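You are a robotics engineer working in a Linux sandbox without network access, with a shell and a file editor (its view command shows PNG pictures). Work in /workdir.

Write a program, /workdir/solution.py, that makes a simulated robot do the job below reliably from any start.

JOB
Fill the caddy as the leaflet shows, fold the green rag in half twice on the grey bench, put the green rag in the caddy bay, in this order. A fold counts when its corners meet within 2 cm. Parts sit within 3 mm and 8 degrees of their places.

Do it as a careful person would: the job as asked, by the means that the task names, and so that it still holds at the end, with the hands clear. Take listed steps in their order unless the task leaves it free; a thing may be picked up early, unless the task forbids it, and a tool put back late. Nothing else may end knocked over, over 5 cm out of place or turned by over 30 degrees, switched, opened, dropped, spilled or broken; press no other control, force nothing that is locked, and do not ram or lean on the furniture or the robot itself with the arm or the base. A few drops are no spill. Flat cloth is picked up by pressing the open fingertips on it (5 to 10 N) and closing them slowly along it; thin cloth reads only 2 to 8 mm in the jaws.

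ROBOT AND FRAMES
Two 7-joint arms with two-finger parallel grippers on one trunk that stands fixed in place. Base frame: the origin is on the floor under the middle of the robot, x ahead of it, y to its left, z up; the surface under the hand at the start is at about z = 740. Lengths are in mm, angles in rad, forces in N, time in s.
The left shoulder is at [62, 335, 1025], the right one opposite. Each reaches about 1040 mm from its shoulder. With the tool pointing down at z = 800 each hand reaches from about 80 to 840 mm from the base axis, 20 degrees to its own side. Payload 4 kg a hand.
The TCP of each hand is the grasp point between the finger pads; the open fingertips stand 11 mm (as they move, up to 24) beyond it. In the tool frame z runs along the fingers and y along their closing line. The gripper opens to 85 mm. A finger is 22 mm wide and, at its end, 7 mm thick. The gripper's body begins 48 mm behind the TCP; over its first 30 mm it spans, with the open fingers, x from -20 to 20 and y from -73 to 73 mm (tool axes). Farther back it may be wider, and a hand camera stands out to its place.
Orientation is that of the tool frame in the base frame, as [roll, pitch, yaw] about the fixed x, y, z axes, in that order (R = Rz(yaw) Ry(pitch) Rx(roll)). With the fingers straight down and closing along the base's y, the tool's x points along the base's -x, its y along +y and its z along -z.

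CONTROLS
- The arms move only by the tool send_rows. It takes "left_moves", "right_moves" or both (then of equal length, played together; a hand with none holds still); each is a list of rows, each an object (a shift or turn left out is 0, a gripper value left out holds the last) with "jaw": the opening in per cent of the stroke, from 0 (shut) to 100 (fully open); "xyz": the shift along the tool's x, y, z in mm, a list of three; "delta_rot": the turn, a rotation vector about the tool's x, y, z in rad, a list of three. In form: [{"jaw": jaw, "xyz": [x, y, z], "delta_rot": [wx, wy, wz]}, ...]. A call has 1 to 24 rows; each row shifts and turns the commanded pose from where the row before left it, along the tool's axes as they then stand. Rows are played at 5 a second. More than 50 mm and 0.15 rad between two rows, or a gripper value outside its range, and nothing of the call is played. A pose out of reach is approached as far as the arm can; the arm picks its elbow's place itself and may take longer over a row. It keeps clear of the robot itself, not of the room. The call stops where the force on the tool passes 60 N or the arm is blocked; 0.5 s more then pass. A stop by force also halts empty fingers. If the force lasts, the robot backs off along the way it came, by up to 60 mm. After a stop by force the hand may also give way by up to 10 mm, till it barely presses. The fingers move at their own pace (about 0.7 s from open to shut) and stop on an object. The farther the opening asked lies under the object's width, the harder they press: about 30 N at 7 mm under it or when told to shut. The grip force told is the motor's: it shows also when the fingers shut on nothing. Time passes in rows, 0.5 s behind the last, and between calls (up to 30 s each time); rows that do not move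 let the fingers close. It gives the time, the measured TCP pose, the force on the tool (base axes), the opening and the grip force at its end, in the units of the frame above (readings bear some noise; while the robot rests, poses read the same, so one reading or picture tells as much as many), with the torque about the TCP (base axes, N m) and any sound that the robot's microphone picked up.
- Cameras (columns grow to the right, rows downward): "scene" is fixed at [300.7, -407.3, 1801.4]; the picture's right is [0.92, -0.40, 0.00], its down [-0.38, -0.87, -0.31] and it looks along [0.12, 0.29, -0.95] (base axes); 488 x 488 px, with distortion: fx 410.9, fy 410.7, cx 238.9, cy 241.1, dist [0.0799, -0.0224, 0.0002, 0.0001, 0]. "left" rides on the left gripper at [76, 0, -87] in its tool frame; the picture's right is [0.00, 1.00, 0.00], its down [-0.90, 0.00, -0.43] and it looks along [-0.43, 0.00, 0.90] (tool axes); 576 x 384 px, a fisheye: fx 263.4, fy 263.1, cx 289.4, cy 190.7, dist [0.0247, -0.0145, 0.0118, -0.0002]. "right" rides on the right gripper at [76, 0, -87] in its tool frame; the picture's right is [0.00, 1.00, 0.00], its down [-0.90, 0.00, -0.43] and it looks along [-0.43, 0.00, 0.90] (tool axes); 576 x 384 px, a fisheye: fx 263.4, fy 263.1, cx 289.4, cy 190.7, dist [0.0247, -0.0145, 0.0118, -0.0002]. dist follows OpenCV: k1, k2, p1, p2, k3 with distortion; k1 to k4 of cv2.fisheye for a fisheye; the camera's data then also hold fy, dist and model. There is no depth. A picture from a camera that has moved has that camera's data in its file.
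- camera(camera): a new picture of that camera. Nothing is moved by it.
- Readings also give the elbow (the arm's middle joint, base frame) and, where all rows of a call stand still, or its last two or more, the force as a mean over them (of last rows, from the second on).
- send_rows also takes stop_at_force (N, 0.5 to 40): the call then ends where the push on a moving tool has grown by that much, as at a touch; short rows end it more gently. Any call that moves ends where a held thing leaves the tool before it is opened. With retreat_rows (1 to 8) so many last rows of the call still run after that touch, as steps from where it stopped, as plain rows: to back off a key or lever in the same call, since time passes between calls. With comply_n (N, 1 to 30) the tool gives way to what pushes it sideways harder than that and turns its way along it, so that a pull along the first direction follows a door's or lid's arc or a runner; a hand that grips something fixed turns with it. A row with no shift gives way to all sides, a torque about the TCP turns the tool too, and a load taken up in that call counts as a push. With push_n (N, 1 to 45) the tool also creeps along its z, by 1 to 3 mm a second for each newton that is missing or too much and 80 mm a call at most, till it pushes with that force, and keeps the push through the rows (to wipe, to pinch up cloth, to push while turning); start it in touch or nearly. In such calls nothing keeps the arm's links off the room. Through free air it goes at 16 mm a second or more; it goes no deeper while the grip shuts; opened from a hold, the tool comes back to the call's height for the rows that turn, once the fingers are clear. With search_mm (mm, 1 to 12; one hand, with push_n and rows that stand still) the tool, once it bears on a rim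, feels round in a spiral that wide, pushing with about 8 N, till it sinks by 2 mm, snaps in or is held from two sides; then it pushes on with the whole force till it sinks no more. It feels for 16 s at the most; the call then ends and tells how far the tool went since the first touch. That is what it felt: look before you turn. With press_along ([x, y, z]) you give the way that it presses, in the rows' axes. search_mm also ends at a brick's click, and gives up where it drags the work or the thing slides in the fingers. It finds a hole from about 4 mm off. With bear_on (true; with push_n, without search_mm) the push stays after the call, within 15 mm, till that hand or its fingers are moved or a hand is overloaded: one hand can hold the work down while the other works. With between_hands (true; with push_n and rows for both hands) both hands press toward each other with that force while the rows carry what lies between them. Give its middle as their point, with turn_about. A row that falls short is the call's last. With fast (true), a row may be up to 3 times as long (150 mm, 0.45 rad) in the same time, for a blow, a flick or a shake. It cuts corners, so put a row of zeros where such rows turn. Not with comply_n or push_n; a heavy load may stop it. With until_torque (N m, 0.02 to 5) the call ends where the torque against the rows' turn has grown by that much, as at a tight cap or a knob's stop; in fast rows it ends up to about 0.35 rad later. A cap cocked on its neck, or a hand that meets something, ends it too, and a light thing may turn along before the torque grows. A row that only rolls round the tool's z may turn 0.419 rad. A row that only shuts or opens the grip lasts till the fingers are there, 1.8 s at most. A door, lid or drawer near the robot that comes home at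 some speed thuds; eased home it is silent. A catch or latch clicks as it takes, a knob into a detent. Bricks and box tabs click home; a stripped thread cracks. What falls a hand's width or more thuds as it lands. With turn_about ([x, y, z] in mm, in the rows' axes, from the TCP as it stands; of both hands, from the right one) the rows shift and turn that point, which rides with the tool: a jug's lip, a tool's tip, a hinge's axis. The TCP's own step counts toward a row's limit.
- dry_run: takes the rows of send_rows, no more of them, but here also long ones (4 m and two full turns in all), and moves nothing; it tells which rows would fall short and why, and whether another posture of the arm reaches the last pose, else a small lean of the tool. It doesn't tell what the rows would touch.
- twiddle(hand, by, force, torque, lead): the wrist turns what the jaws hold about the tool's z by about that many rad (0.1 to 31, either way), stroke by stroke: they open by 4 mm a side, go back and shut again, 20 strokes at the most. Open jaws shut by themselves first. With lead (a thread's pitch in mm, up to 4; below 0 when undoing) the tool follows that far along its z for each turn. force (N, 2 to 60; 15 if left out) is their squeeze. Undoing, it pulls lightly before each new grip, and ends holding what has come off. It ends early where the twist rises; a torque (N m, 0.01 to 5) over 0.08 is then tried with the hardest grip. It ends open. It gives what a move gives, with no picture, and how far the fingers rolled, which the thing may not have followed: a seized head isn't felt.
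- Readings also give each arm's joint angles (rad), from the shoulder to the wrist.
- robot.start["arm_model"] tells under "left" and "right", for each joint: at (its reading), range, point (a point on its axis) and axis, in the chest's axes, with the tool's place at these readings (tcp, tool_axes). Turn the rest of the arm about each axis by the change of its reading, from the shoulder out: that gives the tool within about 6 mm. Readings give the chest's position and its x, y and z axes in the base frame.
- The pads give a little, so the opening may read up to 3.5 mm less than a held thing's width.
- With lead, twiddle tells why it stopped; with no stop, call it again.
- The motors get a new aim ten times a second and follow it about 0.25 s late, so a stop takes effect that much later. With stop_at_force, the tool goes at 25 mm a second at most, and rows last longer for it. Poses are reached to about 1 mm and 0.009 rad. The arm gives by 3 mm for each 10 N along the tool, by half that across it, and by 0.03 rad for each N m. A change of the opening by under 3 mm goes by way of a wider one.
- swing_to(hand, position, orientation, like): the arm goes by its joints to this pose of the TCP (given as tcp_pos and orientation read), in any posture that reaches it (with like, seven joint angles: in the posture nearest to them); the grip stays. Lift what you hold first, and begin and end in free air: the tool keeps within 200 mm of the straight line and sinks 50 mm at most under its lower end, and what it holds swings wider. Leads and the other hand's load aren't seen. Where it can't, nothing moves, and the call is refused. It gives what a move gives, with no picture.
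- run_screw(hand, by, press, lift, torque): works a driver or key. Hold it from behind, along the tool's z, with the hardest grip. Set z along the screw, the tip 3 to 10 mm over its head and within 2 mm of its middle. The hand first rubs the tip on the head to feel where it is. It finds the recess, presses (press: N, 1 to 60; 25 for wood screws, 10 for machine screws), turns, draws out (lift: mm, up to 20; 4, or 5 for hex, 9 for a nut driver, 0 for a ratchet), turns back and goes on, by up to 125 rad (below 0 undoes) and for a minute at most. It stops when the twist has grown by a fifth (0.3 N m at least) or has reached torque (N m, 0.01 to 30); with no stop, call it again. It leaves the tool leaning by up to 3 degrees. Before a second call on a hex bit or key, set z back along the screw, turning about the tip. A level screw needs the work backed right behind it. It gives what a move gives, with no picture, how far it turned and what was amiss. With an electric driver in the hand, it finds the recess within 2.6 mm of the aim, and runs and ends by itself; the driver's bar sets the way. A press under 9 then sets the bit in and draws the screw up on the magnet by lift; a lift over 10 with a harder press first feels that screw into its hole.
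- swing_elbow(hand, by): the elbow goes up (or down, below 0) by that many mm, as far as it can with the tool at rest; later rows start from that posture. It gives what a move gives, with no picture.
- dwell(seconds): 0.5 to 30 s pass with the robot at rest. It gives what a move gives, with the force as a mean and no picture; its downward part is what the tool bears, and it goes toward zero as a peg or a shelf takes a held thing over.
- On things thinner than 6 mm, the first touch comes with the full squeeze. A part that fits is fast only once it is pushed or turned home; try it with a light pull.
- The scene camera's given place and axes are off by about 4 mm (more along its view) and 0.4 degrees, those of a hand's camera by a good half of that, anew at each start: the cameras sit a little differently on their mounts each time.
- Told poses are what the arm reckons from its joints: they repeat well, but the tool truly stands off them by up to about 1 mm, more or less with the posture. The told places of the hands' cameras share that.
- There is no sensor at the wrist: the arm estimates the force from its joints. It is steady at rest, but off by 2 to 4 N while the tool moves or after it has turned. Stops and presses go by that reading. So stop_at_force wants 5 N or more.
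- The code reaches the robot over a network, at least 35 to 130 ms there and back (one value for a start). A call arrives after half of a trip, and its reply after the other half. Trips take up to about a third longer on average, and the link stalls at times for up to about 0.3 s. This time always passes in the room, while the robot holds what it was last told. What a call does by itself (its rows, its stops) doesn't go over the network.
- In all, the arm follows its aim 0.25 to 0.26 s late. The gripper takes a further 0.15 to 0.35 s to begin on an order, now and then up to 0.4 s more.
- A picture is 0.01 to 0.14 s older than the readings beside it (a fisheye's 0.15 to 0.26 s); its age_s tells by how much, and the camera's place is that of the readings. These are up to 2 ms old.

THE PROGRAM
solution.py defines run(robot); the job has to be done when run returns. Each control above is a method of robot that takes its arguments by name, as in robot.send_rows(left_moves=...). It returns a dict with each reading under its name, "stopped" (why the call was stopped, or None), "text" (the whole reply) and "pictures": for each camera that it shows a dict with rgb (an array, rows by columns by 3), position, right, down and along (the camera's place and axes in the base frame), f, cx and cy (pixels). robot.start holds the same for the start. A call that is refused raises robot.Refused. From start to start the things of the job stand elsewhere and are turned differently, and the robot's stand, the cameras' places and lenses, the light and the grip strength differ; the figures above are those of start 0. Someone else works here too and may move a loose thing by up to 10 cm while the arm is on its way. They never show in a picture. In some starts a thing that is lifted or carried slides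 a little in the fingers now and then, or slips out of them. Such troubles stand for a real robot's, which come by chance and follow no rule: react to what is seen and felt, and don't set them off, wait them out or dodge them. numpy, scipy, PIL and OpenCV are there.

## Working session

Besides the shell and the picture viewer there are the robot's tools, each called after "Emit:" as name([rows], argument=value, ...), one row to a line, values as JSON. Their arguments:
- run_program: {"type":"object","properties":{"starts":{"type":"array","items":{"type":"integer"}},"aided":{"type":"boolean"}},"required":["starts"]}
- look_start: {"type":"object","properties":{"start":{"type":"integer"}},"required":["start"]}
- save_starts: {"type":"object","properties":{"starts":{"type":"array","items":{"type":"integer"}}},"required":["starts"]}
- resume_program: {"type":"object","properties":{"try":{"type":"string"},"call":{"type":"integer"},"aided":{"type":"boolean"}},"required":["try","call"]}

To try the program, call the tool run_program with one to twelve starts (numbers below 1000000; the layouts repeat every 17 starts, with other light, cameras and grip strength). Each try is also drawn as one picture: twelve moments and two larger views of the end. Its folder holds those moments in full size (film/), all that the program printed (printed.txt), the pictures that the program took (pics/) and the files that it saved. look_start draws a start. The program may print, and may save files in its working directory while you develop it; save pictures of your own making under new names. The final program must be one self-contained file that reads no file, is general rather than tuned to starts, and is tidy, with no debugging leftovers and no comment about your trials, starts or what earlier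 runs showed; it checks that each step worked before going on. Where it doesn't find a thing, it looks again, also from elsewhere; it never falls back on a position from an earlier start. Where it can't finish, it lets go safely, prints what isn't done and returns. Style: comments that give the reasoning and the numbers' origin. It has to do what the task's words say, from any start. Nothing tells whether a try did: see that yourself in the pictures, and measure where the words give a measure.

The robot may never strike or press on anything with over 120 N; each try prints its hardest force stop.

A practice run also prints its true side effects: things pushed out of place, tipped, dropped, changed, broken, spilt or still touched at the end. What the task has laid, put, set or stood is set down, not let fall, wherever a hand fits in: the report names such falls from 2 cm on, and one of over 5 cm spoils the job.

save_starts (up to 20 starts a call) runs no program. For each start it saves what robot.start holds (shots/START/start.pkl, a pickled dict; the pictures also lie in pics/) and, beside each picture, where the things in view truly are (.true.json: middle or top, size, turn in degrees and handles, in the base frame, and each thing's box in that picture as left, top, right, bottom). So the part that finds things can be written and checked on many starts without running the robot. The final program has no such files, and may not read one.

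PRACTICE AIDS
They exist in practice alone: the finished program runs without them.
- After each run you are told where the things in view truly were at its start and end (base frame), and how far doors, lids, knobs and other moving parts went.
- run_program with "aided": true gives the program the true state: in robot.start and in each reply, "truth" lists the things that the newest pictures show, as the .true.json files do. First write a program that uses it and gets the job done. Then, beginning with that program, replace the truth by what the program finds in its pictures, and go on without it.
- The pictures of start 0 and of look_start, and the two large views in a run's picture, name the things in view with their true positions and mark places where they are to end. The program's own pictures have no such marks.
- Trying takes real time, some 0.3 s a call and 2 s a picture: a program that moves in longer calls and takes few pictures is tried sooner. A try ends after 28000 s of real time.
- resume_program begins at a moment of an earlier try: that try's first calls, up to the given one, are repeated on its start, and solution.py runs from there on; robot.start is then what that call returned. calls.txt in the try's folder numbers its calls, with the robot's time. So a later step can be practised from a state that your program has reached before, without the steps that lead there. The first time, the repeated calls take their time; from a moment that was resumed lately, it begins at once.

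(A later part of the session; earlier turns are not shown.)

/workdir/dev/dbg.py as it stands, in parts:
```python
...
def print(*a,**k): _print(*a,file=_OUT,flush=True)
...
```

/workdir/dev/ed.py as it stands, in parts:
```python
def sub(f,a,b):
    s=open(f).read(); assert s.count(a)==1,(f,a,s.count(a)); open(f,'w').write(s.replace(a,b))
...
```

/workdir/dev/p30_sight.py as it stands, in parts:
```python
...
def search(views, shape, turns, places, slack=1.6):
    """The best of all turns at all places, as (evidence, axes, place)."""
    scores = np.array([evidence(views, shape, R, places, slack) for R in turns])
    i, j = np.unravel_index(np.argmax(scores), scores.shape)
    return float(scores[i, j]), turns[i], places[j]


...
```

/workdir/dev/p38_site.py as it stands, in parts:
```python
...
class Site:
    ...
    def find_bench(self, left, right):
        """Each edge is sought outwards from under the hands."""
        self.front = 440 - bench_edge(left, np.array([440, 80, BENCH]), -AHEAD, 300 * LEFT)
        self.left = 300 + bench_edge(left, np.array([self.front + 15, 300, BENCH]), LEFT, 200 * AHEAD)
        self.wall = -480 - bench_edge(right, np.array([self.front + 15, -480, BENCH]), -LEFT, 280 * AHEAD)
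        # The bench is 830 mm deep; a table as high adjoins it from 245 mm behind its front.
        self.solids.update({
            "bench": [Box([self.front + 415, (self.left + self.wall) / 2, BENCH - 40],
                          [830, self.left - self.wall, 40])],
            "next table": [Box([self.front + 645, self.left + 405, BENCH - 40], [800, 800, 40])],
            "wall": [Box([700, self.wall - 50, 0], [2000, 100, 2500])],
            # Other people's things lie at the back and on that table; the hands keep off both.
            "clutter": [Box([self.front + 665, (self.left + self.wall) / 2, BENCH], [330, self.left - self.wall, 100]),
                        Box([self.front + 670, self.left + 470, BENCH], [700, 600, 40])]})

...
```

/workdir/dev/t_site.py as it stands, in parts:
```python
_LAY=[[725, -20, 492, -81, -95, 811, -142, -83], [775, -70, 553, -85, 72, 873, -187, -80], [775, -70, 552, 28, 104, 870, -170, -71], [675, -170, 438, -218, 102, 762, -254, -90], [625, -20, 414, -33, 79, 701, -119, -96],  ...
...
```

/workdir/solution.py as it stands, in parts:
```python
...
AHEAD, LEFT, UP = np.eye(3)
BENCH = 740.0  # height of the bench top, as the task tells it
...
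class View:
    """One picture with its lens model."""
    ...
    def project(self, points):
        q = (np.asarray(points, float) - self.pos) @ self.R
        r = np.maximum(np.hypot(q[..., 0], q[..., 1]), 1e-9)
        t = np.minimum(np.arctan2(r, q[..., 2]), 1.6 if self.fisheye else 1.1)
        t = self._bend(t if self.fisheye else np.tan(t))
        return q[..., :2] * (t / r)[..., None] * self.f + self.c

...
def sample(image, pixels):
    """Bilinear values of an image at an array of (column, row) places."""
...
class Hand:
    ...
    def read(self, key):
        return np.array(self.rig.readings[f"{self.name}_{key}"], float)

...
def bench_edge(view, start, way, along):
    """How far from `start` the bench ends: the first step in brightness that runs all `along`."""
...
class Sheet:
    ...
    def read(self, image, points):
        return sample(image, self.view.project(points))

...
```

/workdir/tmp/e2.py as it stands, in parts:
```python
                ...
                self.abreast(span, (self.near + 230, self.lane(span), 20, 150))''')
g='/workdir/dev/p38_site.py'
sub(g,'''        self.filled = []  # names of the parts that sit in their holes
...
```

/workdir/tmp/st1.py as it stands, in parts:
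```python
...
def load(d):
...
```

```bash
cd /workdir; cat > /tmp/undef.py <<'E'
import ast,builtins,dis,collections,types
src=open('/workdir/solution.py').read(); ns={}; code=compile(src,'s','exec'); exec(code,ns)
def walk(c):
    yield c
    for k in c.co_consts:
        if isinstance(k,types.CodeType): yield from walk(k)
used=set()
for c in walk(code):
    for i in dis.get_instructions(c):
        if i.opname=='LOAD_GLOBAL':
            if i.argval not in ns and not hasattr(builtins,i.argval): print('undefined',i.argval,c.co_name)
        if i.opname in('LOAD_GLOBAL','LOAD_NAME','LOAD_ATTR'): used.add(i.argval)
t=ast.parse(src); names=[n.name for n in t.body if isinstance(n,(ast.FunctionDef,ast.ClassDef))]+[x.id for n in t.body if isinstance(n,ast.Assign) for g in n.targets for x in ast.walk(g) if isinstance(x,ast.Name)]
print('dups',[k for k,v in collections.Counter(names).items() if v>1])
defs=[n.name for n in ast.walk(t) if isinstance(n,(ast.FunctionDef,ast.ClassDef))]
print('unused',[n for n in set(defs+names) if n not in used and not n.startswith('__')])
stored={n.attr for n in ast.walk(t) if isinstance(n,ast.Attribute) and isinstance(n.ctx,ast.Store)}|set(defs)|{x.id for n in ast.walk(t) if isinstance(n,ast.ClassDef) for b in n.body if isinstance(b,ast.Assign) for g in b.targets for x in ast.walk(g) if isinstance(x,ast.Name)}
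print('attrs',sorted({n.attr for n in ast.walk(t) if isinstance(n,ast.Attribute) and not (isinstance(n.value,ast.Name) and n.value.id in('np','cv2','ndimage','itertools'))}-stored))
E
python3 /tmp/undef.py; cat dev/t_site.py | head -30; cat dev/dbg_rag.py | tail -40; ls runs 2>/dev/null | tail -3; ls -d */ | head -30
```

```text
dups []
unused ['at', 'reach', 'linked', 'place', 'run', 'on_caddy', 'cell', 'misses', 'spot', 'allowed', 'over', 'edge', 'box', 'goal']
attrs ['Refused', 'T', 'all', 'any', 'append', 'as_matrix', 'as_rotvec', 'astype', 'cached_property', 'copy', 'default_rng', 'from_euler', 'from_matrix', 'fromkeys', 'get', 'inv', 'items', 'join', 'lru_cache', 'max', 'mean', 'min', 'outer', 'permutation', 'pop', 'ravel', 'remove', 'reshape', 'split', 'start', 'sum', 'suppress', 'svd', 'tolist', 'update', 'values', 'x']
_LAY=[[725, -20, 492, -81, -95, 811, -142, -83], [775, -70, 553, -85, 72, 873, -187, -80], [775, -70, 552, 28, 104, 870, -170, -71], [675, -170, 438, -218, 102, 762, -254, -90], [625, -20, 414, -33, 79, 701, -119, -96], [775, -170, 495, -194, 78, 813, -254, -79], [775, -70, 551, -118, -97, 847, -185, -100], [725, -120, 503, -161, 74, 818, -218, -100], [775, -120, 525, -154, 66, 852, -236, -95], [725, -120, 487, -159, 96, 739, -217, -86], [675, -220, 469, -215, -79, 762, -331, -86], [775, -120, 535, -97, -99, 825, -234, -91], [725, -70, 489, -94, 72, 779, -157, -92], [625, -70, 386, -133, 111, 710, -179, -76], [775, -170, 512, -195, -91, 857, -284, -96], [775, -70, 530, -130, 178, 853, -194, -90], [775, -120, 547, -159, -97, 853, -209, -107]]
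def virtual_fill(site):
    site.filled=list(SHAPES); site.set_caddy(site.caddy.R,site.caddy.t)
def true_site(rig,k):
    bx,by,cx,cy,ca,lx,ly,la=_LAY[k]; site=Site(rig)
    site.front,site.left,site.wall=bx-415,by+620,by-620
    site.solids.update({"bench":[Box([bx,by,700],[830,1240,40])],"wall":[Box([700,site.wall-50,0],[2000,100,2500])],"next table":[Box([site.front+645,site.left+405,700],[800,800,40])]})
    site.set_caddy(turn(UP*np.radians(ca)),np.array([cx,cy,740.])); virtual_fill(site)
    R=turn(UP*np.radians(la+90)); f=np.array([lx,ly,740.])-R[:,0]*67; leaning=R@axes_along(LEAFLET_UP)
    site.solids["leaflet"]=[Box(f+20*leaning[:,0],[40,420,297],leaning),Box(f+120*R[:,0],[150,420,100],R)]
    return site
def layout(rig):
    c=T(rig,'paint caddy')
    if c is None: rig.right.look(); c=T(rig,'paint caddy')
    return int(np.argmin([abs(l[2]-c['centre'][0])+abs(l[3]-c['centre'][1])+abs(l[4]-c['yaw']) for l in _LAY]))
def _take(s,r,holds,push):
    c=corners(s.rig); out=[]
    for h in holds:
        w=h.hand.width
        d=np.linalg.norm(c-h.hand.tip,axis=1); out.append(f"{h.hand.name[0].upper()} w{w} c{d.argmin()}@{d.min():.0f}")
    note(s.rig,'pinch',push,*out)
hook(RagWork,'pinch',_take)
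hook(RagWork,'lay_out',lambda s,r,*a,**k: note(s.rig,f'laid span {norm(s.left.tip-s.right.tip):.0f} open {T(s.rig,"green rag")["lies_open"]}',s.left.width,s.right.width))
hook(RagWork,'draw_out',lambda s,r,*a: note(s.rig,f'drawn E{((s.left.tip-corners(s.rig))@r).max():.0f}'))
hook(RagWork,'open_up',before=lambda s,*a: note(s.rig,'OPEN'))
hook(RagWork,'pull_clear',lambda s,r: note(s.rig,'CLEAR',s.rounds))
def _half(s,r):
    c=corners(s.rig); o=np.argsort(c[:,1]); out=[]
    under=s.__dict__.get('_near')
    for i,j in (o[:2],o[2:]):
        if under is not None and i not in under: i,j=j,i
        out.append((c[i]-c[j])[:2].astype(int).tolist())
    s._order=o
    note(s.rig,'HALF top-bottom',out,'z',(c[:,2]-740).astype(int).tolist(),np.round(r[0].rectangle()[2:4]))
hook(RagWork,'half',_half)
def _once(s):
    ends=[s.right.tip,s.left.tip]; e=unit((ends[1]-ends[0])*[1,1,0]); n=np.cross(e,UP)
    c=corners(s.rig); o=np.argsort(c@n)[:2]; s._near=list(o)
    note(s.rig,'FOLD1',round(angle_of(e),1),[round(float((ends[np.argmin([norm(p-c[i]) for p in ends])]-c[i])@n)) for i in np.argsort(c@n)])
def _once2(s,r):
    c=corners(s.rig); s._order=o=np.argsort(c[:,1]); note(s.rig,'F1',[round(norm((c[i]-c[j])[:2])) for i,j in (o[:2],o[2:])])
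hook(RagWork,'fold_once',_once2,before=_once)
def _f2(s):
    c=corners(s.rig); o=s.__dict__.get('_order',np.arange(4))
    return f"fixed-moved {(c[o[:2]].mean(0)-c[o[2:]].mean(0)).round().astype(int).tolist()} "+spread4(s.rig)
hook(RagWork,'slip_off',lambda s,r,h,*a: note(s.rig,'off',_f2(s)),lambda s,h,*a: note(s.rig,'held',h.width,_f2(s)))
hook(RagWork,'fold_again',lambda s,r: note(s.rig,'F2',s.measures,'top',T(s.rig,'green rag')['top_z']))
hook(RagWork,'carry',lambda s,r,h,a: note(s.rig,'BAY',round(h),a,s.left.width,spread4(s.rig)[:7]))
def _stowed(s,r,*a):
    t=T(s.rig,'green rag'); note(s.rig,'STOWED',spread4(s.rig),'centre',np.array(t['centre'])-s.site.caddy.bay,t.get('size'),t['lies_open'])
hook(RagWork,'stow',_stowed)
hook(RagWork,'check_stowed',lambda s,r,w: note(s.rig,'CHECKED',np.round(s.measures,2)))
hook(RagWork,'take_overhang',lambda s,r,e,o,*a: note(s.rig,'OVER jut',round(e[1]-s.high),s.left.width,round(r,2)))
hook(RagWork,'abreast',lambda s,r,span,*p: len(p)>3 and (p[0][0]>s.brink or abs(p[0][1]-p[-1][1])>1) and note(s.rig,'via',round(p[0][0]-s.site.front),round(p[0][1]-p[-1][1])))
061_start81
061_start82
061_start83
__pycache__/
dev/
pics/
runs/
shots/
start0/
tmp/
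```

```bash
cd /workdir; grep -n "on_caddy\|misses\|def spot\|def box" solution.py; for d in runs/059_*; do echo $d $(grep -i -m2 "bench\|survey\|site" $d/printed.txt | cut -c1-200); done
```

```text
752:    def misses(x):
761:        x = least_squares(misses, x, loss="cauchy", f_scale=reach / 3, x_scale=spread, max_nfev=20).x
862:        def box(x, y, *size):
876:    def spot(right, up):
985:        def on_caddy(points):
994:                                    (on_caddy, [UP] + slanted + lying, Caddy.DECK)):
1162:    def spot_parts(self, parts, views, near=None):
1364:        """A short move, with what it misses made up for: poses are reached to only 1 mm."""
runs/059_start34
runs/059_start36
runs/059_start37
runs/059_start38
runs/059_start40
runs/059_start43
runs/059_start44
runs/059_start45
runs/059_start47
runs/059_start48
runs/059_start49
runs/059_start50
```

```bash
cd /workdir; head -c 900 runs/059_start36/printed.txt; echo; ls runs/059_start36 | head -20; cat dev/t_survey.py | head -30; grep -l "front" runs/*/printed.txt | head
```

```text
log.jsonl
out.txt
pics
printed.txt
solution.py
start.pkl
v001_8l.pkl
v002_10r.pkl
v003_13r.pkl
v004_16r.pkl
v005_19r.pkl
v006_22r.pkl
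v007_25r.pkl
v008_29r.pkl
v009_34l.pkl
v010_38l.pkl
v011_43l.pkl
v012_62r.pkl
v013_65r.pkl
v014_68r.pkl
NAMES=['grey dropper bottle','brown dropper bottle','orange dropper bottle','red stippling brush','white rinsing cup','yellow pigment jar']
def run(robot):
    rig=Rig(robot); L,R=rig.hands
    def shot(h,target,d,side,tag,jaw=85):
        try:
            g=h.aim(np.array(target,float),d,side); g.jaw=jaw; h.go(g); rig.wait(0.5); h.look(); note(rig,tag)
        except Trouble as e: note(rig,'SKIP',tag,e)
    try:
        prep(rig); rig.wait(.5); L.look(); note(rig,'homeL'); R.look(); note(rig,'homeR'); rig.look('scene'); note(rig,'scene')
        site=Site(rig); F=site.front; W=site.left-1240; rm=rig.room.solids
        rm['wall']=[Box([700,W-50,0],[2000,100,2000])]; del rm['bottles'],rm['brush']
        for x,y in ((F+110,W+420),(F+110,W+180),(F+300,W+180),(F+300,W+420)): shot(R,[x,y,740],400,0.0,'survey')
        for n in NAMES:
            t=T(rig,n); rm[n]=[Rod(at_height(t['centre'],740),UP,t['foot_top_z'][1]-740,t['size'][0]/2)]
        for n in NAMES:
            c=np.array(T(rig,n)['centre']); b=R.bearing(c)
            for s in (-0.7,0.9): shot(R,at_height(c,780),270,b+s,'part '+n)
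        c=T(rig,'paint caddy'); deck=at_height(c['centre'],760)-100*heading(site.yaw)
        R.go(R.tip_at(np.array([450,-300,1000.])))
        for d,s in ((300,-1.5),(260,0),(220,1.5)): shot(R,deck,d,R.bearing(deck)+s,'caddyR')
        R.go(R.shifted(100*UP),R.tip_at(np.array([420,-420,1050.]),0.0))
        for d,s in ((300,-1.5),(260,0),(220,1.5)): shot(L,deck,d,L.bearing(deck)+s,'caddyL')
        shot(L,[F+150,site.left-100,740],300,0.0,'edge',60)
        shot(L,[max(F+35,330)+155,250,740],510,0.0,'rag',60)
        _pickle.dump(_TRUTH,open('truth.pkl','wb'))
    except Trouble as e: note(rig,'TROUBLE',e)
    except Exception: print(_tb.format_exc()[-900:])
```

```bash
cd /workdir; cat > /tmp/fb.py <<'E'
import glob,pickle,numpy as np
exec(open('/workdir/solution.py').read()); exec(open('/workdir/dev/t_site.py').readline())
for d in sorted(glob.glob('runs/059_*')):
    try:
        g=lambda p:(lambda x:x[0] if isinstance(x,tuple) else x)(pickle.load(open(glob.glob(d+p)[0],'rb')))
        l,r=View(g('/v001*')),View(g('/v002*'))
    except Exception as e: print(d,e); continue
    front=440-bench_edge(l,np.array([440,80,BENCH]),-AHEAD,300*LEFT); left=300+bench_edge(l,np.array([front+15,300,BENCH]),LEFT,200*AHEAD)
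    k=int(d.split('start')[1])%17; print(d,k,round(front-(_LAY[k][0]-415),1),round(left-(_LAY[k][1]+620),1))
E
OMP_NUM_THREADS=1 python3 /tmp/fb.py
```

```text
runs/059_start34 0 -6 -3
runs/059_start36 2 -4 4
runs/059_start37 3 0 3
runs/059_start38 4 0 1
runs/059_start40 6 -6 2
runs/059_start43 9 1 1
runs/059_start44 10 -4 3
runs/059_start45 11 -4 7
runs/059_start47 13 4 1
runs/059_start48 14 -6 4
runs/059_start49 15 -2 0
runs/059_start50 16 -4 9
```

```bash
cd /workdir; head -c 700 runs/059_start50/out.txt; echo; cat dev/replay.py | head -30; grep -n "def bench_edge" -A28 solution.py
```

```text
[38 v10 t=81] site 356 504 -744 cad [0.0,0.4] 0.2 [1.9,-1.4,-7.0,0.5,0.8,-0.2]
[42 v11 t=86] CLEAR 0
[54 v15 t=100] found gre 0.46 [1,1,0] 0/0 bro 0.70 [0,1,0] 0/0 ora 0.79 [1,1,0] 0/0 bru 0.77 [0,1,0] 0/0 cup 0.84 [1,1,0] 0/0 jar 0.74 [0,1,0] 0/0
[54 v15 t=100] plan grey bottle lean -0.00 d11 side 2.1 None
[58 v16 t=114]  check 0.50 [0,1,0] 0/0
[68 v17 t=129]  held True err [1,0,0] 0/0 cad [0.5,0.9] 0.3
[69 v17 t=132]  creep False [0.1,-0.1,5.4] [0,0,-2]
[73 v17 t=139]  creep True [0.0,0.4,-18.1] [0,0,0]
[77 v18 t=143] plan brown bottle lean -0.00 d11 side -0.3 None
[81 v19 t=150]  check 0.72 [0,0,0] 0/0
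[90 v20 t=162]  held True err [0,0,0] 0/0 cad [0.4,0.8] 0.4
[91 v20 t=164]  creep False
"""replay a run's log against the current code: ns=replay('041_start21',call) stops before that call"""
import sys,os,json,glob,pickle,re,numpy as np
sys.path.insert(0,'/workdir/dev'); import util
class Stop(BaseException): pass
class Robot:
    class Refused(Exception): pass
    def __init__(s,run,until):
        s.d='/workdir/runs/'+run; s.log=[json.loads(l) for l in open(s.d+'/log.jsonl')]; s.i=0; s.until=until
        if os.path.exists(s.d+'/start.pkl'): s.start=pickle.load(open(s.d+'/start.pkl','rb'))
        else: s.start=util.start(0); s.start.update({k:v for k,v in s.log[0].items() if k.startswith('chest')})
    def step(s,control,**a):
        if control in('dwell','camera'):
            while s.i<len(s.log) and s.log[s.i]['control']!=control: s.i+=1
        elif s.i<len(s.log) and s.log[s.i]['control'] in('dwell','camera') and s.i: s.i-=1
        elif control=='send_rows' and 'stop_at_force' in a:
            j=s.i
            while j<len(s.log) and s.log[j]['control']=='send_rows' and 'stop_at_force' not in s.log[j]['args']: j+=1
            if j<len(s.log) and s.log[j]['control']=='send_rows': s.i=j
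        elif control=='send_rows' and 'stop_at_force' in s.log[s.i]['args']: s.i-=1
        if s.i>=len(s.log) or s.log[s.i]['n']>=s.until: s.args=(control,a); raise Stop
        r=dict(s.log[s.i]); s.i+=1; r['pictures']={}; r['text']=''; r.setdefault('stopped',None); s.ns['_N'][0]=r['n']-0
        if control=='camera':
            f=glob.glob(f"{s.d}/v*_{r['n']}{a['camera'][0]}.pkl")[0]; r['pictures'][a['camera']]=pickle.load(open(f,'rb'))[0]; s.ns['_K'][0]=int(os.path.basename(f)[1:4])
        return r
    def __getattr__(s,k): return lambda **a: s.step(k,**a)
HOOK='''
import traceback as _tb
np.set_printoptions(precision=1,suppress=True,linewidth=200)
_N=[0]; _K=[0]; _TRUTH={}; VAR=[0]; OBJ={}
'''
798:def bench_edge(view, start, way, along):
799-    """How far from `start` the bench ends: the first step in brightness that runs all `along`."""
800-    steps = np.arange(450.0)
801-    pixels = view.project(start + steps[:, None, None] * way + np.linspace(0, 1, 60)[:, None] * along)
802-    light = sample(view.smooth, pixels).mean(2) + 20
803-    seen = sample(view.clear, pixels) > 0.99
804-    jump = (light[6:] - light[:-6]) * seen[6:] * seen[:-6]
805-    low, high = np.percentile(jump / light[3:-3], [30, 70], axis=1)
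806-    found = np.maximum(low, -high) > 0.05  # the bench's own stains stay under 0.02
807-    if not found.any():
808-        raise Trouble("the bench's edge is not in view")
809-    first = np.argmax(found)
810-    return first + 3 + np.argmax(np.abs(np.median(jump[first:first + 10], axis=1)))
811-
812-
813-# ------------------------------------------------------------- the things
814-
815-class Caddy:
816-    """The caddy: x runs from the deck with the holes to the bay. Sizes are from close pictures."""
817-
818-    DECK, FLOOR, RIM = 24.0, 6.0, 34.0
819-    HOLES = {"grey bottle": (-136, 66, 12.8), "brown bottle": (-136, 0, 12.8),
820-             "orange bottle": (-136, -66, 12.8), "brush": (-56, -4, 4.55),
821-             "cup": (-78, 48, 22.3), "jar": (-78, -48, 18.3)}
822-
823-    def __init__(self, R, t):
824-        self.R, self.t = R, t
825-
826-    @classmethod
```

```bash
cd /workdir; python3 - <<'E'
import glob,re
exec(open('/workdir/dev/t_site.py').readline())
for d in sorted(glob.glob('runs/059_*')):
    try: m=re.search(r'site (\S+) (\S+) (\S+)',open(d+'/out.txt').read())
    except Exception: continue
    if not m: continue
    k=int(d.split('start')[1])%17; print(d,k,float(m[1])-(_LAY[k][0]-415),float(m[2])-(_LAY[k][1]+620),float(m[3])-(_LAY[k][1]-620))
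E
```

```text
runs/059_start34 0 -4.0 3.0 0.0
runs/059_start36 2 -3.0 3.0 -3.0
runs/059_start37 3 -2.0 5.0 -5.0
runs/059_start38 4 -3.0 4.0 0.0
runs/059_start40 6 -5.0 4.0 0.0
runs/059_start43 9 -4.0 4.0 -4.0
runs/059_start44 10 -2.0 3.0 -4.0
runs/059_start45 11 -5.0 3.0 -6.0
runs/059_start47 13 -3.0 3.0 -4.0
runs/059_start48 14 -3.0 4.0 -5.0
runs/059_start49 15 -5.0 3.0 -5.0
runs/059_start50 16 -4.0 4.0 -4.0
```

```bash
cd /workdir; python3 - <<'E'
import json,glob
f=sorted(glob.glob('shots/0/**/*scene*.true.json',recursive=True)); print(f)
x=json.load(open(f[0]))
x=x if isinstance(x,list) else x.get('things',x)
for t in x:
    if 'bench' in t['name'] or 'table' in t['name']: print(t)
import pickle,numpy as np,cv2
exec(open('/workdir/solution.py').read())
p=pickle.load(open(glob.glob('runs/059_start36/v001*')[0],'rb')); p=p[0] if isinstance(p,tuple) else p
v=View(p)
for x in (400,480):
  print([int(c) for c in sample(v.smooth,v.project(np.array([[x,y,740.] for y in range(530,575,2)]))).mean(1)])
print([int(c) for c in sample(v.smooth,v.project(np.array([[x,300,740.] for x in range(380,335,-2)]))).mean(1)])
E
```

```text
['shots/0/pics/000_scene.true.json']
{'name': 'grey bench', 'top': [725.0, -20.0, 740.0], 'size': [1240.0, 830.0], 'yaw': -90.0}
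[175, 175, 176, 177, 178, 179, 179, 177, 177, 177, 175, 169, 158, 147, 140, 139, 140, 140, 139, 138, 139, 139, 139]
[178, 178, 177, 175, 176, 177, 178, 177, 178, 178, 177, 170, 154, 140, 133, 132, 132, 133, 133, 132, 131, 131, 131]
[156, 156, 156, 155, 155, 155, 155, 155, 155, 154, 153, 147, 140, 136, 136, 137, 137, 136, 135, 134, 135, 135, 136]
```

```bash
cd /workdir/dev; python3 - <<'E'
from ed import *
f='p38_site.py'
sub(f,'''        self.front = 440 - bench_edge(left, np.array([440, 80, BENCH]), -AHEAD, 300 * LEFT)
        self.left = 300 + bench_edge(left, np.array([self.front + 15, 300, BENCH]), LEFT, 200 * AHEAD)
''','''        trim = 3.5  # the 1240 mm long top measures 1247 mm between the edges that show
        self.front = 440 + trim - bench_edge(left, np.array([440, 80, BENCH]), -AHEAD, 300 * LEFT)
        self.left = 300 - trim + bench_edge(left, np.array([self.front + 15, 300, BENCH]), LEFT, 200 * AHEAD)
''')
E
./mk.sh p10_geom.py p20_motion.py p30_sight.py p35_things.py p38_site.py p40_parts.py p50_rag.py p60_run.py; python3 /tmp/undef.py | head -1; cp ../solution.py /workdir/tmp/sol_batch1.py
```

```text
dups []
```

Emit:
run_program(starts=[102,103,104,105,106,107,109,111,112,115,117], aided=false)

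```text
start 102: the program ran to its end; ended at 808 s after 384 calls; force stops 0; side effects: none; picture: runs/062_start102/film.png
truly, at the start (base frame, mm): paint caddy middle [492.0, -81.0, 757.0], turned -95.0 degrees; orange dropper bottle middle [410.0, -421.0, 787.0], turned -20.0 degrees; brown dropper bottle middle [363.0, -315.0, 779.0], turned 171.0 degrees; grey dropper bottle middle [343.0, -450.0, 779.0], turned -26.0 degrees; yellow pigment jar middle [598.0, -497.0, 761.0], turned -53.0 degrees; white rinsing cup middle [408.0, -501.0, 772.0], turned 14.0 degrees; red stippling brush middle [460.0, -385.0, 818.0], turned -90.0 degrees; green rag middle [520.0, 229.0, 759.0], its own corners [[514.0, 293.0, 763.0], [443.0, 257.0, 745.0], [611.0, 113.0, 741.0], [623.0, 260.0, 741.0]], 35% lying open; grey bench top [725.0, -20.0, 740.0], turned -90.0 degrees; caddy bay top [487.0, -143.0, 746.0], turned -95.0 degrees; bottle board middle [465.0, -385.0, 753.0], turned -90.0 degrees; paint caddy leaflet middle [811.0, -142.0, 873.0], turned -83.0 degrees
truly, at the end (base frame, mm): paint caddy middle [492.0, -81.0, 757.0], turned -95.0 degrees; orange dropper bottle middle [439.0, 60.0, 785.0], turned 63.0 degrees; brown dropper bottle middle [505.0, 54.0, 785.0], turned 6.0 degrees; grey dropper bottle middle [571.0, 47.0, 785.0], turned -146.0 degrees; yellow pigment jar middle [451.0, 1.0, 767.0], turned -98.0 degrees; white rinsing cup middle [547.0, -8.0, 774.0], turned 166.0 degrees; red stippling brush middle [493.0, -26.0, 816.0], turned 40.0 degrees; green rag middle [473.0, -133.0, 750.0], its own corners [[411.0, -54.0, 751.0], [414.0, -57.0, 752.0], [420.0, -57.0, 747.0], [411.0, -59.0, 748.0]], 26% lying open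; grey bench top [725.0, -20.0, 740.0], turned -90.0 degrees; caddy bay top [487.0, -143.0, 746.0], turned -95.0 degrees; bottle board middle [465.0, -385.0, 753.0], turned -90.0 degrees
done

start 103: the program ran to its end; ended at 628 s after 316 calls; force stops 0; side effects: none; picture: runs/062_start103/film.png
truly, at the start (base frame, mm): paint caddy middle [553.0, -85.0, 757.0], turned 72.0 degrees; orange dropper bottle middle [379.0, -378.0, 779.0], turned -81.0 degrees; brown dropper bottle middle [452.0, -418.0, 787.0], turned -132.0 degrees; grey dropper bottle middle [611.0, -415.0, 779.0], turned 62.0 degrees; yellow pigment jar middle [672.0, -418.0, 761.0], turned -35.0 degrees; white rinsing cup middle [604.0, -330.0, 768.0], turned 23.0 degrees; red stippling brush middle [487.0, -417.0, 818.0], turned -97.0 degrees; green rag middle [531.0, 202.0, 760.0], its own corners [[538.0, 252.0, 741.0], [454.0, 192.0, 741.0], [600.0, 253.0, 761.0], [632.0, 218.0, 741.0]], 21% lying open; grey bench top [775.0, -70.0, 740.0], turned -90.0 degrees; caddy bay top [572.0, -26.0, 746.0], turned 72.0 degrees; bottle board middle [492.0, -418.0, 753.0], turned -97.0 degrees
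truly, at the end (base frame, mm): paint caddy middle [553.0, -85.0, 757.0], turned 72.0 degrees; orange dropper bottle middle [575.0, -235.0, 785.0], turned 54.0 degrees; brown dropper bottle middle [512.0, -214.0, 785.0], turned 78.0 degrees; grey dropper bottle middle [449.0, -194.0, 785.0], turned -133.0 degrees; yellow pigment jar middle [575.0, -174.0, 767.0], turned 85.0 degrees; white rinsing cup middle [484.0, -144.0, 774.0], turned 83.0 degrees; red stippling brush middle [539.0, -140.0, 816.0], turned -97.0 degrees; green rag middle [572.0, -28.0, 753.0], its own corners [[532.0, 51.0, 747.0], [534.0, 63.0, 752.0], [520.0, 62.0, 752.0], [526.0, 58.0, 750.0]], 27% lying open; grey bench top [775.0, -70.0, 740.0], turned -90.0 degrees; caddy bay top [572.0, -26.0, 746.0], turned 72.0 degrees; bottle board middle [492.0, -418.0, 753.0], turned -97.0 degrees
done

start 104: the program ran to its end; ended at 2404 s after 1035 calls; force stops 0; side effects: none; picture: runs/062_start104/film.png
truly, at the start (base frame, mm): paint caddy middle [552.0, 28.0, 757.0], turned 104.0 degrees; orange dropper bottle middle [401.0, -385.0, 779.0], turned -125.0 degrees; brown dropper bottle middle [572.0, -271.0, 779.0], turned 65.0 degrees; grey dropper bottle middle [393.0, -495.0, 779.0], turned -32.0 degrees; yellow pigment jar middle [694.0, -500.0, 761.0], turned -152.0 degrees; white rinsing cup middle [500.0, -225.0, 768.0], turned 129.0 degrees; red stippling brush middle [510.0, -435.0, 818.0], turned -90.0 degrees; green rag middle [517.0, 232.0, 771.0], its own corners [[542.0, 261.0, 741.0], [409.0, 226.0, 756.0], [480.0, 291.0, 765.0], [637.0, 252.0, 741.0]], 21% lying open; grey bench top [775.0, -70.0, 740.0], turned -90.0 degrees; caddy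 bay top [538.0, 88.0, 746.0], turned 104.0 degrees; bottle board middle [515.0, -435.0, 753.0], turned -90.0 degrees
truly, at the end (base frame, mm): paint caddy middle [554.0, 28.0, 757.0], turned 103.0 degrees; orange dropper bottle middle [650.0, -89.0, 785.0], turned -5.0 degrees; brown dropper bottle middle [586.0, -104.0, 785.0], turned 64.0 degrees; grey dropper bottle middle [522.0, -119.0, 785.0], turned 116.0 degrees; yellow pigment jar middle [619.0, -36.0, 767.0], turned -11.0 degrees; white rinsing cup middle [526.0, -60.0, 774.0], turned -37.0 degrees; red stippling brush middle [572.0, -26.0, 816.0], turned -90.0 degrees; green rag middle [526.0, 87.0, 750.0], its own corners [[445.0, 144.0, 757.0], [440.0, 139.0, 752.0], [440.0, 135.0, 749.0], [447.0, 137.0, 747.0]], 27% lying open; grey bench top [775.0, -70.0, 740.0], turned -90.0 degrees; caddy bay top [540.0, 88.0, 746.0], turned 103.0 degrees; bottle board middle [515.0, -435.0, 753.0], turned -90.0 degrees
trying again: the rag is not in view
trying again: the fingers missed the cloth
trying again: the fingers missed the cloth
trying again: the rag slipped
trying again: the way is blocked by the other arm
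done

start 105: the program ran to its end; ended at 865 s after 407 calls; force stops 0; side effects: none; picture: runs/062_start105/film.png
truly, at the start (base frame, mm): paint caddy middle [437.0, -219.0, 757.0], turned 102.0 degrees; orange dropper bottle middle [605.0, -649.0, 779.0], turned -97.0 degrees; brown dropper bottle middle [558.0, -641.0, 779.0], turned 130.0 degrees; grey dropper bottle middle [295.0, -559.0, 779.0], turned -57.0 degrees; yellow pigment jar middle [430.0, -565.0, 769.0], turned -8.0 degrees; white rinsing cup middle [289.0, -496.0, 768.0], turned 7.0 degrees; red stippling brush middle [438.0, -521.0, 818.0], turned -87.0 degrees; green rag middle [492.0, 44.0, 761.0], its own corners [[470.0, 107.0, 741.0], [407.0, 51.0, 743.0], [452.0, 25.0, 779.0], [575.0, 110.0, 741.0]], 24% lying open; grey bench top [675.0, -170.0, 740.0], turned -90.0 degrees; caddy bay top [425.0, -158.0, 746.0], turned 102.0 degrees; bottle board middle [443.0, -521.0, 753.0], turned -87.0 degrees; paint caddy leaflet middle [762.0, -254.0, 873.0], turned -90.0 degrees
truly, at the end (base frame, mm): paint caddy middle [439.0, -217.0, 757.0], turned 102.0 degrees; orange dropper bottle middle [532.0, -337.0, 785.0], turned 173.0 degrees; brown dropper bottle middle [467.0, -351.0, 785.0], turned 25.0 degrees; grey dropper bottle middle [403.0, -363.0, 785.0], turned 63.0 degrees; yellow pigment jar middle [501.0, -283.0, 767.0], turned -99.0 degrees; white rinsing cup middle [408.0, -303.0, 774.0], turned -53.0 degrees; red stippling brush middle [454.0, -271.0, 816.0], turned -26.0 degrees; green rag middle [411.0, -154.0, 750.0], its own corners [[326.0, -102.0, 749.0], [327.0, -104.0, 748.0], [331.0, -101.0, 747.0], [331.0, -101.0, 751.0]], 26%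 lying open; grey bench top [675.0, -170.0, 740.0], turned -90.0 degrees; caddy bay top [426.0, -157.0, 746.0], turned 102.0 degrees; paint caddy leaflet middle [762.0, -254.0, 873.0], turned -90.0 degrees; bottle board middle [443.0, -521.0, 753.0], turned -87.0 degrees
done

start 106: the program ran to its end; ended at 795 s after 396 calls; force stops 0; side effects: none; picture: runs/062_start106/film.png
truly, at the start (base frame, mm): paint caddy middle [414.0, -33.0, 757.0], turned 79.0 degrees; orange dropper bottle middle [464.0, -411.0, 779.0], turned 81.0 degrees; brown dropper bottle middle [418.0, -601.0, 779.0], turned -125.0 degrees; grey dropper bottle middle [543.0, -604.0, 779.0], turned 169.0 degrees; yellow pigment jar middle [254.0, -303.0, 758.0], turned 90.0 degrees; white rinsing cup middle [488.0, -343.0, 768.0], turned -117.0 degrees; red stippling brush middle [358.0, -353.0, 818.0], turned -87.0 degrees; green rag middle [429.0, 209.0, 768.0], its own corners [[410.0, 240.0, 741.0], [353.0, 148.0, 742.0], [389.0, 221.0, 813.0], [519.0, 241.0, 742.0]], 20% lying open; grey bench top [625.0, -20.0, 740.0], turned -90.0 degrees; caddy bay top [426.0, 28.0, 746.0], turned 79.0 degrees; paint caddy leaflet middle [701.0, -119.0, 873.0], turned -96.0 degrees; bottle board middle [363.0, -353.0, 753.0], turned -87.0 degrees
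truly, at the end (base frame, mm): paint caddy middle [419.0, -30.0, 757.0], turned 78.0 degrees; orange dropper bottle middle [455.0, -176.0, 785.0], turned 22.0 degrees; brown dropper bottle middle [391.0, -164.0, 785.0], turned 160.0 degrees; grey dropper bottle middle [327.0, -149.0, 785.0], turned 139.0 degrees; yellow pigment jar middle [449.0, -116.0, 767.0], turned 26.0 degrees; white rinsing cup middle [356.0, -96.0, 774.0], turned 32.0 degrees; red stippling brush middle [411.0, -86.0, 816.0], turned 18.0 degrees; green rag middle [425.0, 42.0, 750.0], its own corners [[365.0, 118.0, 747.0], [363.0, 122.0, 752.0], [373.0, 129.0, 752.0], [372.0, 120.0, 747.0]], 28% lying open; grey bench top [625.0, -20.0, 740.0], turned -90.0 degrees; caddy bay top [432.0, 31.0, 746.0], turned 78.0 degrees; bottle board middle [363.0, -353.0, 753.0], turned -87.0 degrees; paint caddy leaflet middle [701.0, -119.0, 873.0], turned -96.0 degrees
done

start 107: the program ran to its end; ended at 751 s after 371 calls; force stops 0; side effects: none; picture: runs/062_start107/film.png
truly, at the start (base frame, mm): paint caddy middle [495.0, -194.0, 757.0], turned 78.0 degrees; orange dropper bottle middle [393.0, -491.0, 779.0], turned -88.0 degrees; brown dropper bottle middle [427.0, -538.0, 779.0], turned -67.0 degrees; grey dropper bottle middle [628.0, -422.0, 779.0], turned 55.0 degrees; yellow pigment jar middle [418.0, -622.0, 761.0], turned 23.0 degrees; white rinsing cup middle [444.0, -706.0, 768.0], turned 161.0 degrees; red stippling brush middle [572.0, -613.0, 818.0], turned -90.0 degrees; green rag middle [534.0, 106.0, 768.0], its own corners [[560.0, 150.0, 744.0], [464.0, 121.0, 741.0], [493.0, 109.0, 788.0], [656.0, 127.0, 741.0]], 21% lying open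; caddy bay top [508.0, -134.0, 746.0], turned 78.0 degrees; bottle board middle [577.0, -613.0, 753.0], turned -90.0 degrees
truly, at the end (base frame, mm): paint caddy middle [495.0, -194.0, 757.0], turned 78.0 degrees; orange dropper bottle middle [532.0, -341.0, 785.0], turned -163.0 degrees; brown dropper bottle middle [466.0, -327.0, 785.0], turned 55.0 degrees; grey dropper bottle middle [403.0, -313.0, 785.0], turned -140.0 degrees; yellow pigment jar middle [526.0, -280.0, 767.0], turned -82.0 degrees; white rinsing cup middle [432.0, -260.0, 774.0], turned 131.0 degrees; red stippling brush middle [487.0, -250.0, 816.0], turned -90.0 degrees; green rag middle [498.0, -130.0, 751.0], its own corners [[443.0, -44.0, 750.0], [449.0, -49.0, 749.0], [453.0, -50.0, 747.0], [446.0, -44.0, 751.0]], 26% lying open; grey bench top [775.0, -170.0, 740.0], turned -90.0 degrees; caddy bay top [508.0, -134.0, 746.0], turned 78.0 degrees; paint caddy leaflet middle [813.0, -254.0, 873.0], turned -79.0 degrees
done

start 109: the program ran to its end; ended at 1253 s after 574 calls; force stops 0; side effects: none; picture: runs/062_start109/film.png
truly, at the start (base frame, mm): paint caddy middle [503.0, -161.0, 757.0], turned 74.0 degrees; orange dropper bottle middle [355.0, -534.0, 779.0], turned 50.0 degrees; brown dropper bottle middle [344.0, -604.0, 779.0], turned 17.0 degrees; grey dropper bottle middle [403.0, -435.0, 779.0], turned -105.0 degrees; yellow pigment jar middle [445.0, -609.0, 761.0], turned 75.0 degrees; white rinsing cup middle [340.0, -421.0, 768.0], turned -22.0 degrees; red stippling brush middle [506.0, -475.0, 818.0], turned -86.0 degrees; green rag middle [503.0, 131.0, 761.0], its own corners [[513.0, 172.0, 741.0], [409.0, 126.0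, 749.0], [466.0, 163.0, 791.0], [602.0, 200.0, 742.0]], 22% lying open; grey bench top [725.0, -120.0, 740.0], turned -90.0 degrees; caddy bay top [520.0, -102.0, 746.0], turned 74.0 degrees; bottle board middle [511.0, -474.0, 753.0], turned -86.0 degrees
truly, at the end (base frame, mm): paint caddy middle [504.0, -160.0, 757.0], turned 74.0 degrees; orange dropper bottle middle [530.0, -310.0, 785.0], turned 11.0 degrees; brown dropper bottle middle [466.0, -291.0, 785.0], turned -33.0 degrees; grey dropper bottle middle [403.0, -273.0, 785.0], turned -90.0 degrees; yellow pigment jar middle [529.0, -248.0, 767.0], turned 161.0 degrees; white rinsing cup middle [436.0, -221.0, 774.0], turned -120.0 degrees; red stippling brush middle [492.0, -216.0, 816.0], turned -95.0 degrees; green rag middle [509.0, -94.0, 751.0], its own corners [[462.0, -5.0, 759.0], [462.0, -15.0, 747.0], [460.0, -10.0, 749.0], [461.0, -7.0, 750.0]], 27% lying open; grey bench top [725.0, -120.0, 740.0], turned -90.0 degrees; caddy bay top [521.0, -101.0, 746.0], turned 74.0 degrees; bottle board middle [511.0, -475.0, 753.0], turned -86.0 degrees
trying again: stopped in row 20 (right hand): the held thing left the tool; the commanded pose is now the measured one
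trying again: the rag is slipping
done

start 111: the program ran to its end; ended at 1147 s after 527 calls; force stops 0; side effects: none; picture: runs/062_start111/film.png
truly, at the start (base frame, mm): paint caddy middle [487.0, -159.0, 757.0], turned 96.0 degrees; orange dropper bottle middle [662.0, -601.0, 779.0], turned 110.0 degrees; brown dropper bottle middle [588.0, -421.0, 779.0], turned -178.0 degrees; grey dropper bottle middle [615.0, -541.0, 779.0], turned 129.0 degrees; yellow pigment jar middle [367.0, -532.0, 761.0], turned 3.0 degrees; white rinsing cup middle [345.0, -448.0, 768.0], turned -86.0 degrees; red stippling brush middle [460.0, -485.0, 818.0], turned -90.0 degrees; green rag middle [528.0, 107.0, 758.0], its own corners [[538.0, 132.0, 741.0], [416.0, 115.0, 741.0], [555.0, 16.0, 777.0], [631.0, 129.0, 741.0]], 34% lying open; caddy bay top [480.0, -97.0, 746.0], turned 96.0 degrees; bottle board middle [465.0, -485.0, 753.0], turned -90.0 degrees; paint caddy leaflet middle [739.0, -217.0, 873.0], turned -86.0 degrees
truly, at the end (base frame, mm): paint caddy middle [488.0, -157.0, 757.0], turned 96.0 degrees; orange dropper bottle middle [568.0, -285.0, 785.0], turned 110.0 degrees; brown dropper bottle middle [503.0, -292.0, 785.0], turned 92.0 degrees; grey dropper bottle middle [438.0, -300.0, 785.0], turned 25.0 degrees; yellow pigment jar middle [545.0, -229.0, 767.0], turned 18.0 degrees; white rinsing cup middle [450.0, -240.0, 774.0], turned 153.0 degrees; red stippling brush middle [498.0, -212.0, 816.0], turned -91.0 degrees; green rag middle [469.0, -92.0, 751.0], its own corners [[394.0, -28.0, 757.0], [401.0, -33.0, 747.0], [399.0, -32.0, 749.0], [391.0, -27.0, 750.0]], 25% lying open; grey bench top [725.0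, -120.0, 740.0], turned -90.0 degrees; caddy bay top [482.0, -96.0, 746.0], turned 96.0 degrees; bottle board middle [465.0, -485.0, 753.0], turned -90.0 degrees; paint caddy leaflet middle [739.0, -217.0, 873.0], turned -86.0 degrees
trying again: the grip on the rag's end reads 15.1 mm
done

start 112: the program ran to its end; ended at 57 s after 44 calls; force stops 0; side effects: none; picture: runs/062_start112/film.png
truly, at the start (base frame, mm): paint caddy middle [469.0, -215.0, 757.0], turned -79.0 degrees; orange dropper bottle middle [382.0, -634.0, 787.0], turned -115.0 degrees; brown dropper bottle middle [538.0, -566.0, 779.0], turned 158.0 degrees; grey dropper bottle middle [296.0, -470.0, 779.0], turned 39.0 degrees; yellow pigment jar middle [440.0, -551.0, 769.0], turned 130.0 degrees; white rinsing cup middle [345.0, -707.0, 772.0], turned -6.0 degrees; red stippling brush middle [416.0, -593.0, 818.0], turned -93.0 degrees; green rag middle [450.0, 39.0, 764.0], its own corners [[456.0, 72.0, 741.0], [363.0, 25.0, 741.0], [389.0, 52.0, 790.0], [538.0, 79.0, 741.0]], 19% lying open; grey bench top [675.0, -220.0, 740.0], turned -90.0 degrees; caddy bay top [481.0, -276.0, 746.0], turned -79.0 degrees; bottle board middle [421.0, -593.0, 753.0], turned -93.0 degrees; paint caddy leaflet middle [762.0, -331.0, 873.0], turned -86.0 degrees
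truly, at the end (base frame, mm): paint caddy middle [469.0, -215.0, 757.0], turned -79.0 degrees; orange dropper bottle middle [382.0, -634.0, 787.0], turned -115.0 degrees; brown dropper bottle middle [538.0, -566.0, 779.0], turned 158.0 degrees; grey dropper bottle middle [296.0, -470.0, 779.0], turned 39.0 degrees; yellow pigment jar middle [440.0, -551.0, 769.0], turned 130.0 degrees; white rinsing cup middle [345.0, -707.0, 772.0], turned -6.0 degrees; red stippling brush middle [416.0, -593.0, 818.0], turned -93.0 degrees; green rag middle [450.0, 39.0, 764.0], its own corners [[456.0, 72.0, 741.0], [363.0, 25.0, 741.0], [389.0, 52.0, 790.0], [538.0, 79.0, 741.0]], 19% lying open; grey bench top [675.0, -220.0, 740.0], turned -90.0 degrees; caddy bay top [481.0, -276.0, 746.0], turned -79.0 degrees; paint caddy leaflet middle [762.0, -331.0, 873.0], turned -86.0 degrees
trying again: the bench's edge is not in view
trying again: the bench's edge is not in view
trying again: the bench's edge is not in view
not done, as the bench's edge is not in view: find the bench and the caddy; clear the rag off the caddy; fill the caddy; fold the rag twice and put it in the bay; check the filled caddy

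start 115: the program ran to its end; ended at 1092 s after 521 calls; force stops 0; side effects: none; picture: runs/062_start115/film.png
truly, at the start (base frame, mm): paint caddy middle [386.0, -132.0, 757.0], turned 111.0 degrees; orange dropper bottle middle [481.0, -621.0, 779.0], turned -28.0 degrees; brown dropper bottle middle [489.0, -397.0, 779.0], turned -45.0 degrees; grey dropper bottle middle [247.0, -415.0, 779.0], turned -87.0 degrees; yellow pigment jar middle [370.0, -505.0, 769.0], turned -92.0 degrees; white rinsing cup middle [522.0, -494.0, 768.0], turned 79.0 degrees; red stippling brush middle [350.0, -447.0, 818.0], turned -94.0 degrees; green rag middle [415.0, 176.0, 764.0], its own corners [[432.0, 211.0, 741.0], [338.0, 187.0, 741.0], [344.0, 195.0, 778.0], [511.0, 211.0, 741.0]], 19% lying open; grey bench top [625.0, -70.0, 740.0], turned -90.0 degrees; caddy bay top [364.0, -74.0, 746.0], turned 111.0 degrees; bottle board middle [355.0, -448.0, 753.0], turned -94.0 degrees; paint caddy leaflet middle [711.0, -179.0, 873.0], turned -76.0 degrees
truly, at the end (base frame, mm): paint caddy middle [386.0, -132.0, 757.0], turned 111.0 degrees; orange dropper bottle middle [495.0, -236.0, 785.0], turned -83.0 degrees; brown dropper bottle middle [433.0, -260.0, 785.0], turned -30.0 degrees; grey dropper bottle middle [372.0, -283.0, 785.0], turned -42.0 degrees; yellow pigment jar middle [458.0, -188.0, 767.0], turned -43.0 degrees; white rinsing cup middle [369.0, -221.0, 774.0], turned -39.0 degrees; red stippling brush middle [409.0, -183.0, 816.0], turned -50.0 degrees; green rag middle [353.0, -74.0, 752.0], its own corners [[256.0, -40.0, 753.0], [261.0, -36.0, 760.0], [271.0, -33.0, 747.0], [268.0, -39.0, 750.0]], 26% lying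 open; grey bench top [625.0, -70.0, 740.0], turned -90.0 degrees; caddy bay top [364.0, -74.0, 746.0], turned 111.0 degrees; bottle board middle [355.0, -448.0, 753.0], turned -94.0 degrees; paint caddy leaflet middle [711.0, -179.0, 873.0], turned -76.0 degrees
trying again: stopped in row 24 (right hand): the held thing left the tool; the commanded pose is now the measured one
trying again: the right hand finds no way to [ 519. -414.  796.]
trying again: stopped in row 14 (right hand): the held thing left the tool; the commanded pose is now the measured one
done

start 117: the program ran to its end; ended at 863 s after 407 calls; force stops 0; side effects: none; picture: runs/062_start117/film.png
truly, at the start (base frame, mm): paint caddy middle [530.0, -130.0, 757.0], turned 178.0 degrees; orange dropper bottle middle [611.0, -354.0, 779.0], turned 115.0 degrees; brown dropper bottle middle [606.0, -608.0, 779.0], turned 170.0 degrees; grey dropper bottle middle [417.0, -558.0, 779.0], turned 130.0 degrees; yellow pigment jar middle [669.0, -472.0, 761.0], turned -139.0 degrees; white rinsing cup middle [393.0, -398.0, 768.0], turned 77.0 degrees; red stippling brush middle [510.0, -435.0, 818.0], turned -90.0 degrees; green rag middle [539.0, 184.0, 759.0], its own corners [[556.0, 239.0, 746.0], [454.0, 213.0, 743.0], [617.0, 201.0, 762.0], [638.0, 213.0, 741.0]], 25% lying open; grey bench top [775.0, -70.0, 740.0], turned -90.0 degrees; caddy bay top [468.0, -128.0, 746.0], turned 178.0 degrees; bottle board middle [515.0, -435.0, 753.0], turned -90.0 degrees
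truly, at the end (base frame, mm): paint caddy middle [530.0, -130.0, 757.0], turned 178.0 degrees; orange dropper bottle middle [669.0, -68.0, 785.0], turned -156.0 degrees; brown dropper bottle middle [666.0, -135.0, 785.0], turned 155.0 degrees; grey dropper bottle middle [663.0, -200.0, 785.0], turned -125.0 degrees; yellow pigment jar middle [609.0, -85.0, 767.0], turned -109.0 degrees; white rinsing cup middle [606.0, -180.0, 774.0], turned 2.0 degrees; red stippling brush middle [586.0, -129.0, 816.0], turned -90.0 degrees; green rag middle [465.0, -133.0, 750.0], its own corners [[391.0, -200.0, 753.0], [389.0, -203.0, 749.0], [399.0, -199.0, 749.0], [399.0, -192.0, 747.0]], 26% lying open; grey bench top [775.0, -70.0, 740.0], turned -90.0 degrees; caddy bay top [468.0, -128.0, 746.0], turned 178.0 degrees; bottle board middle [515.0, -435.0, 753.0], turned -90.0 degrees
trying again: the rag is not in view
done
```

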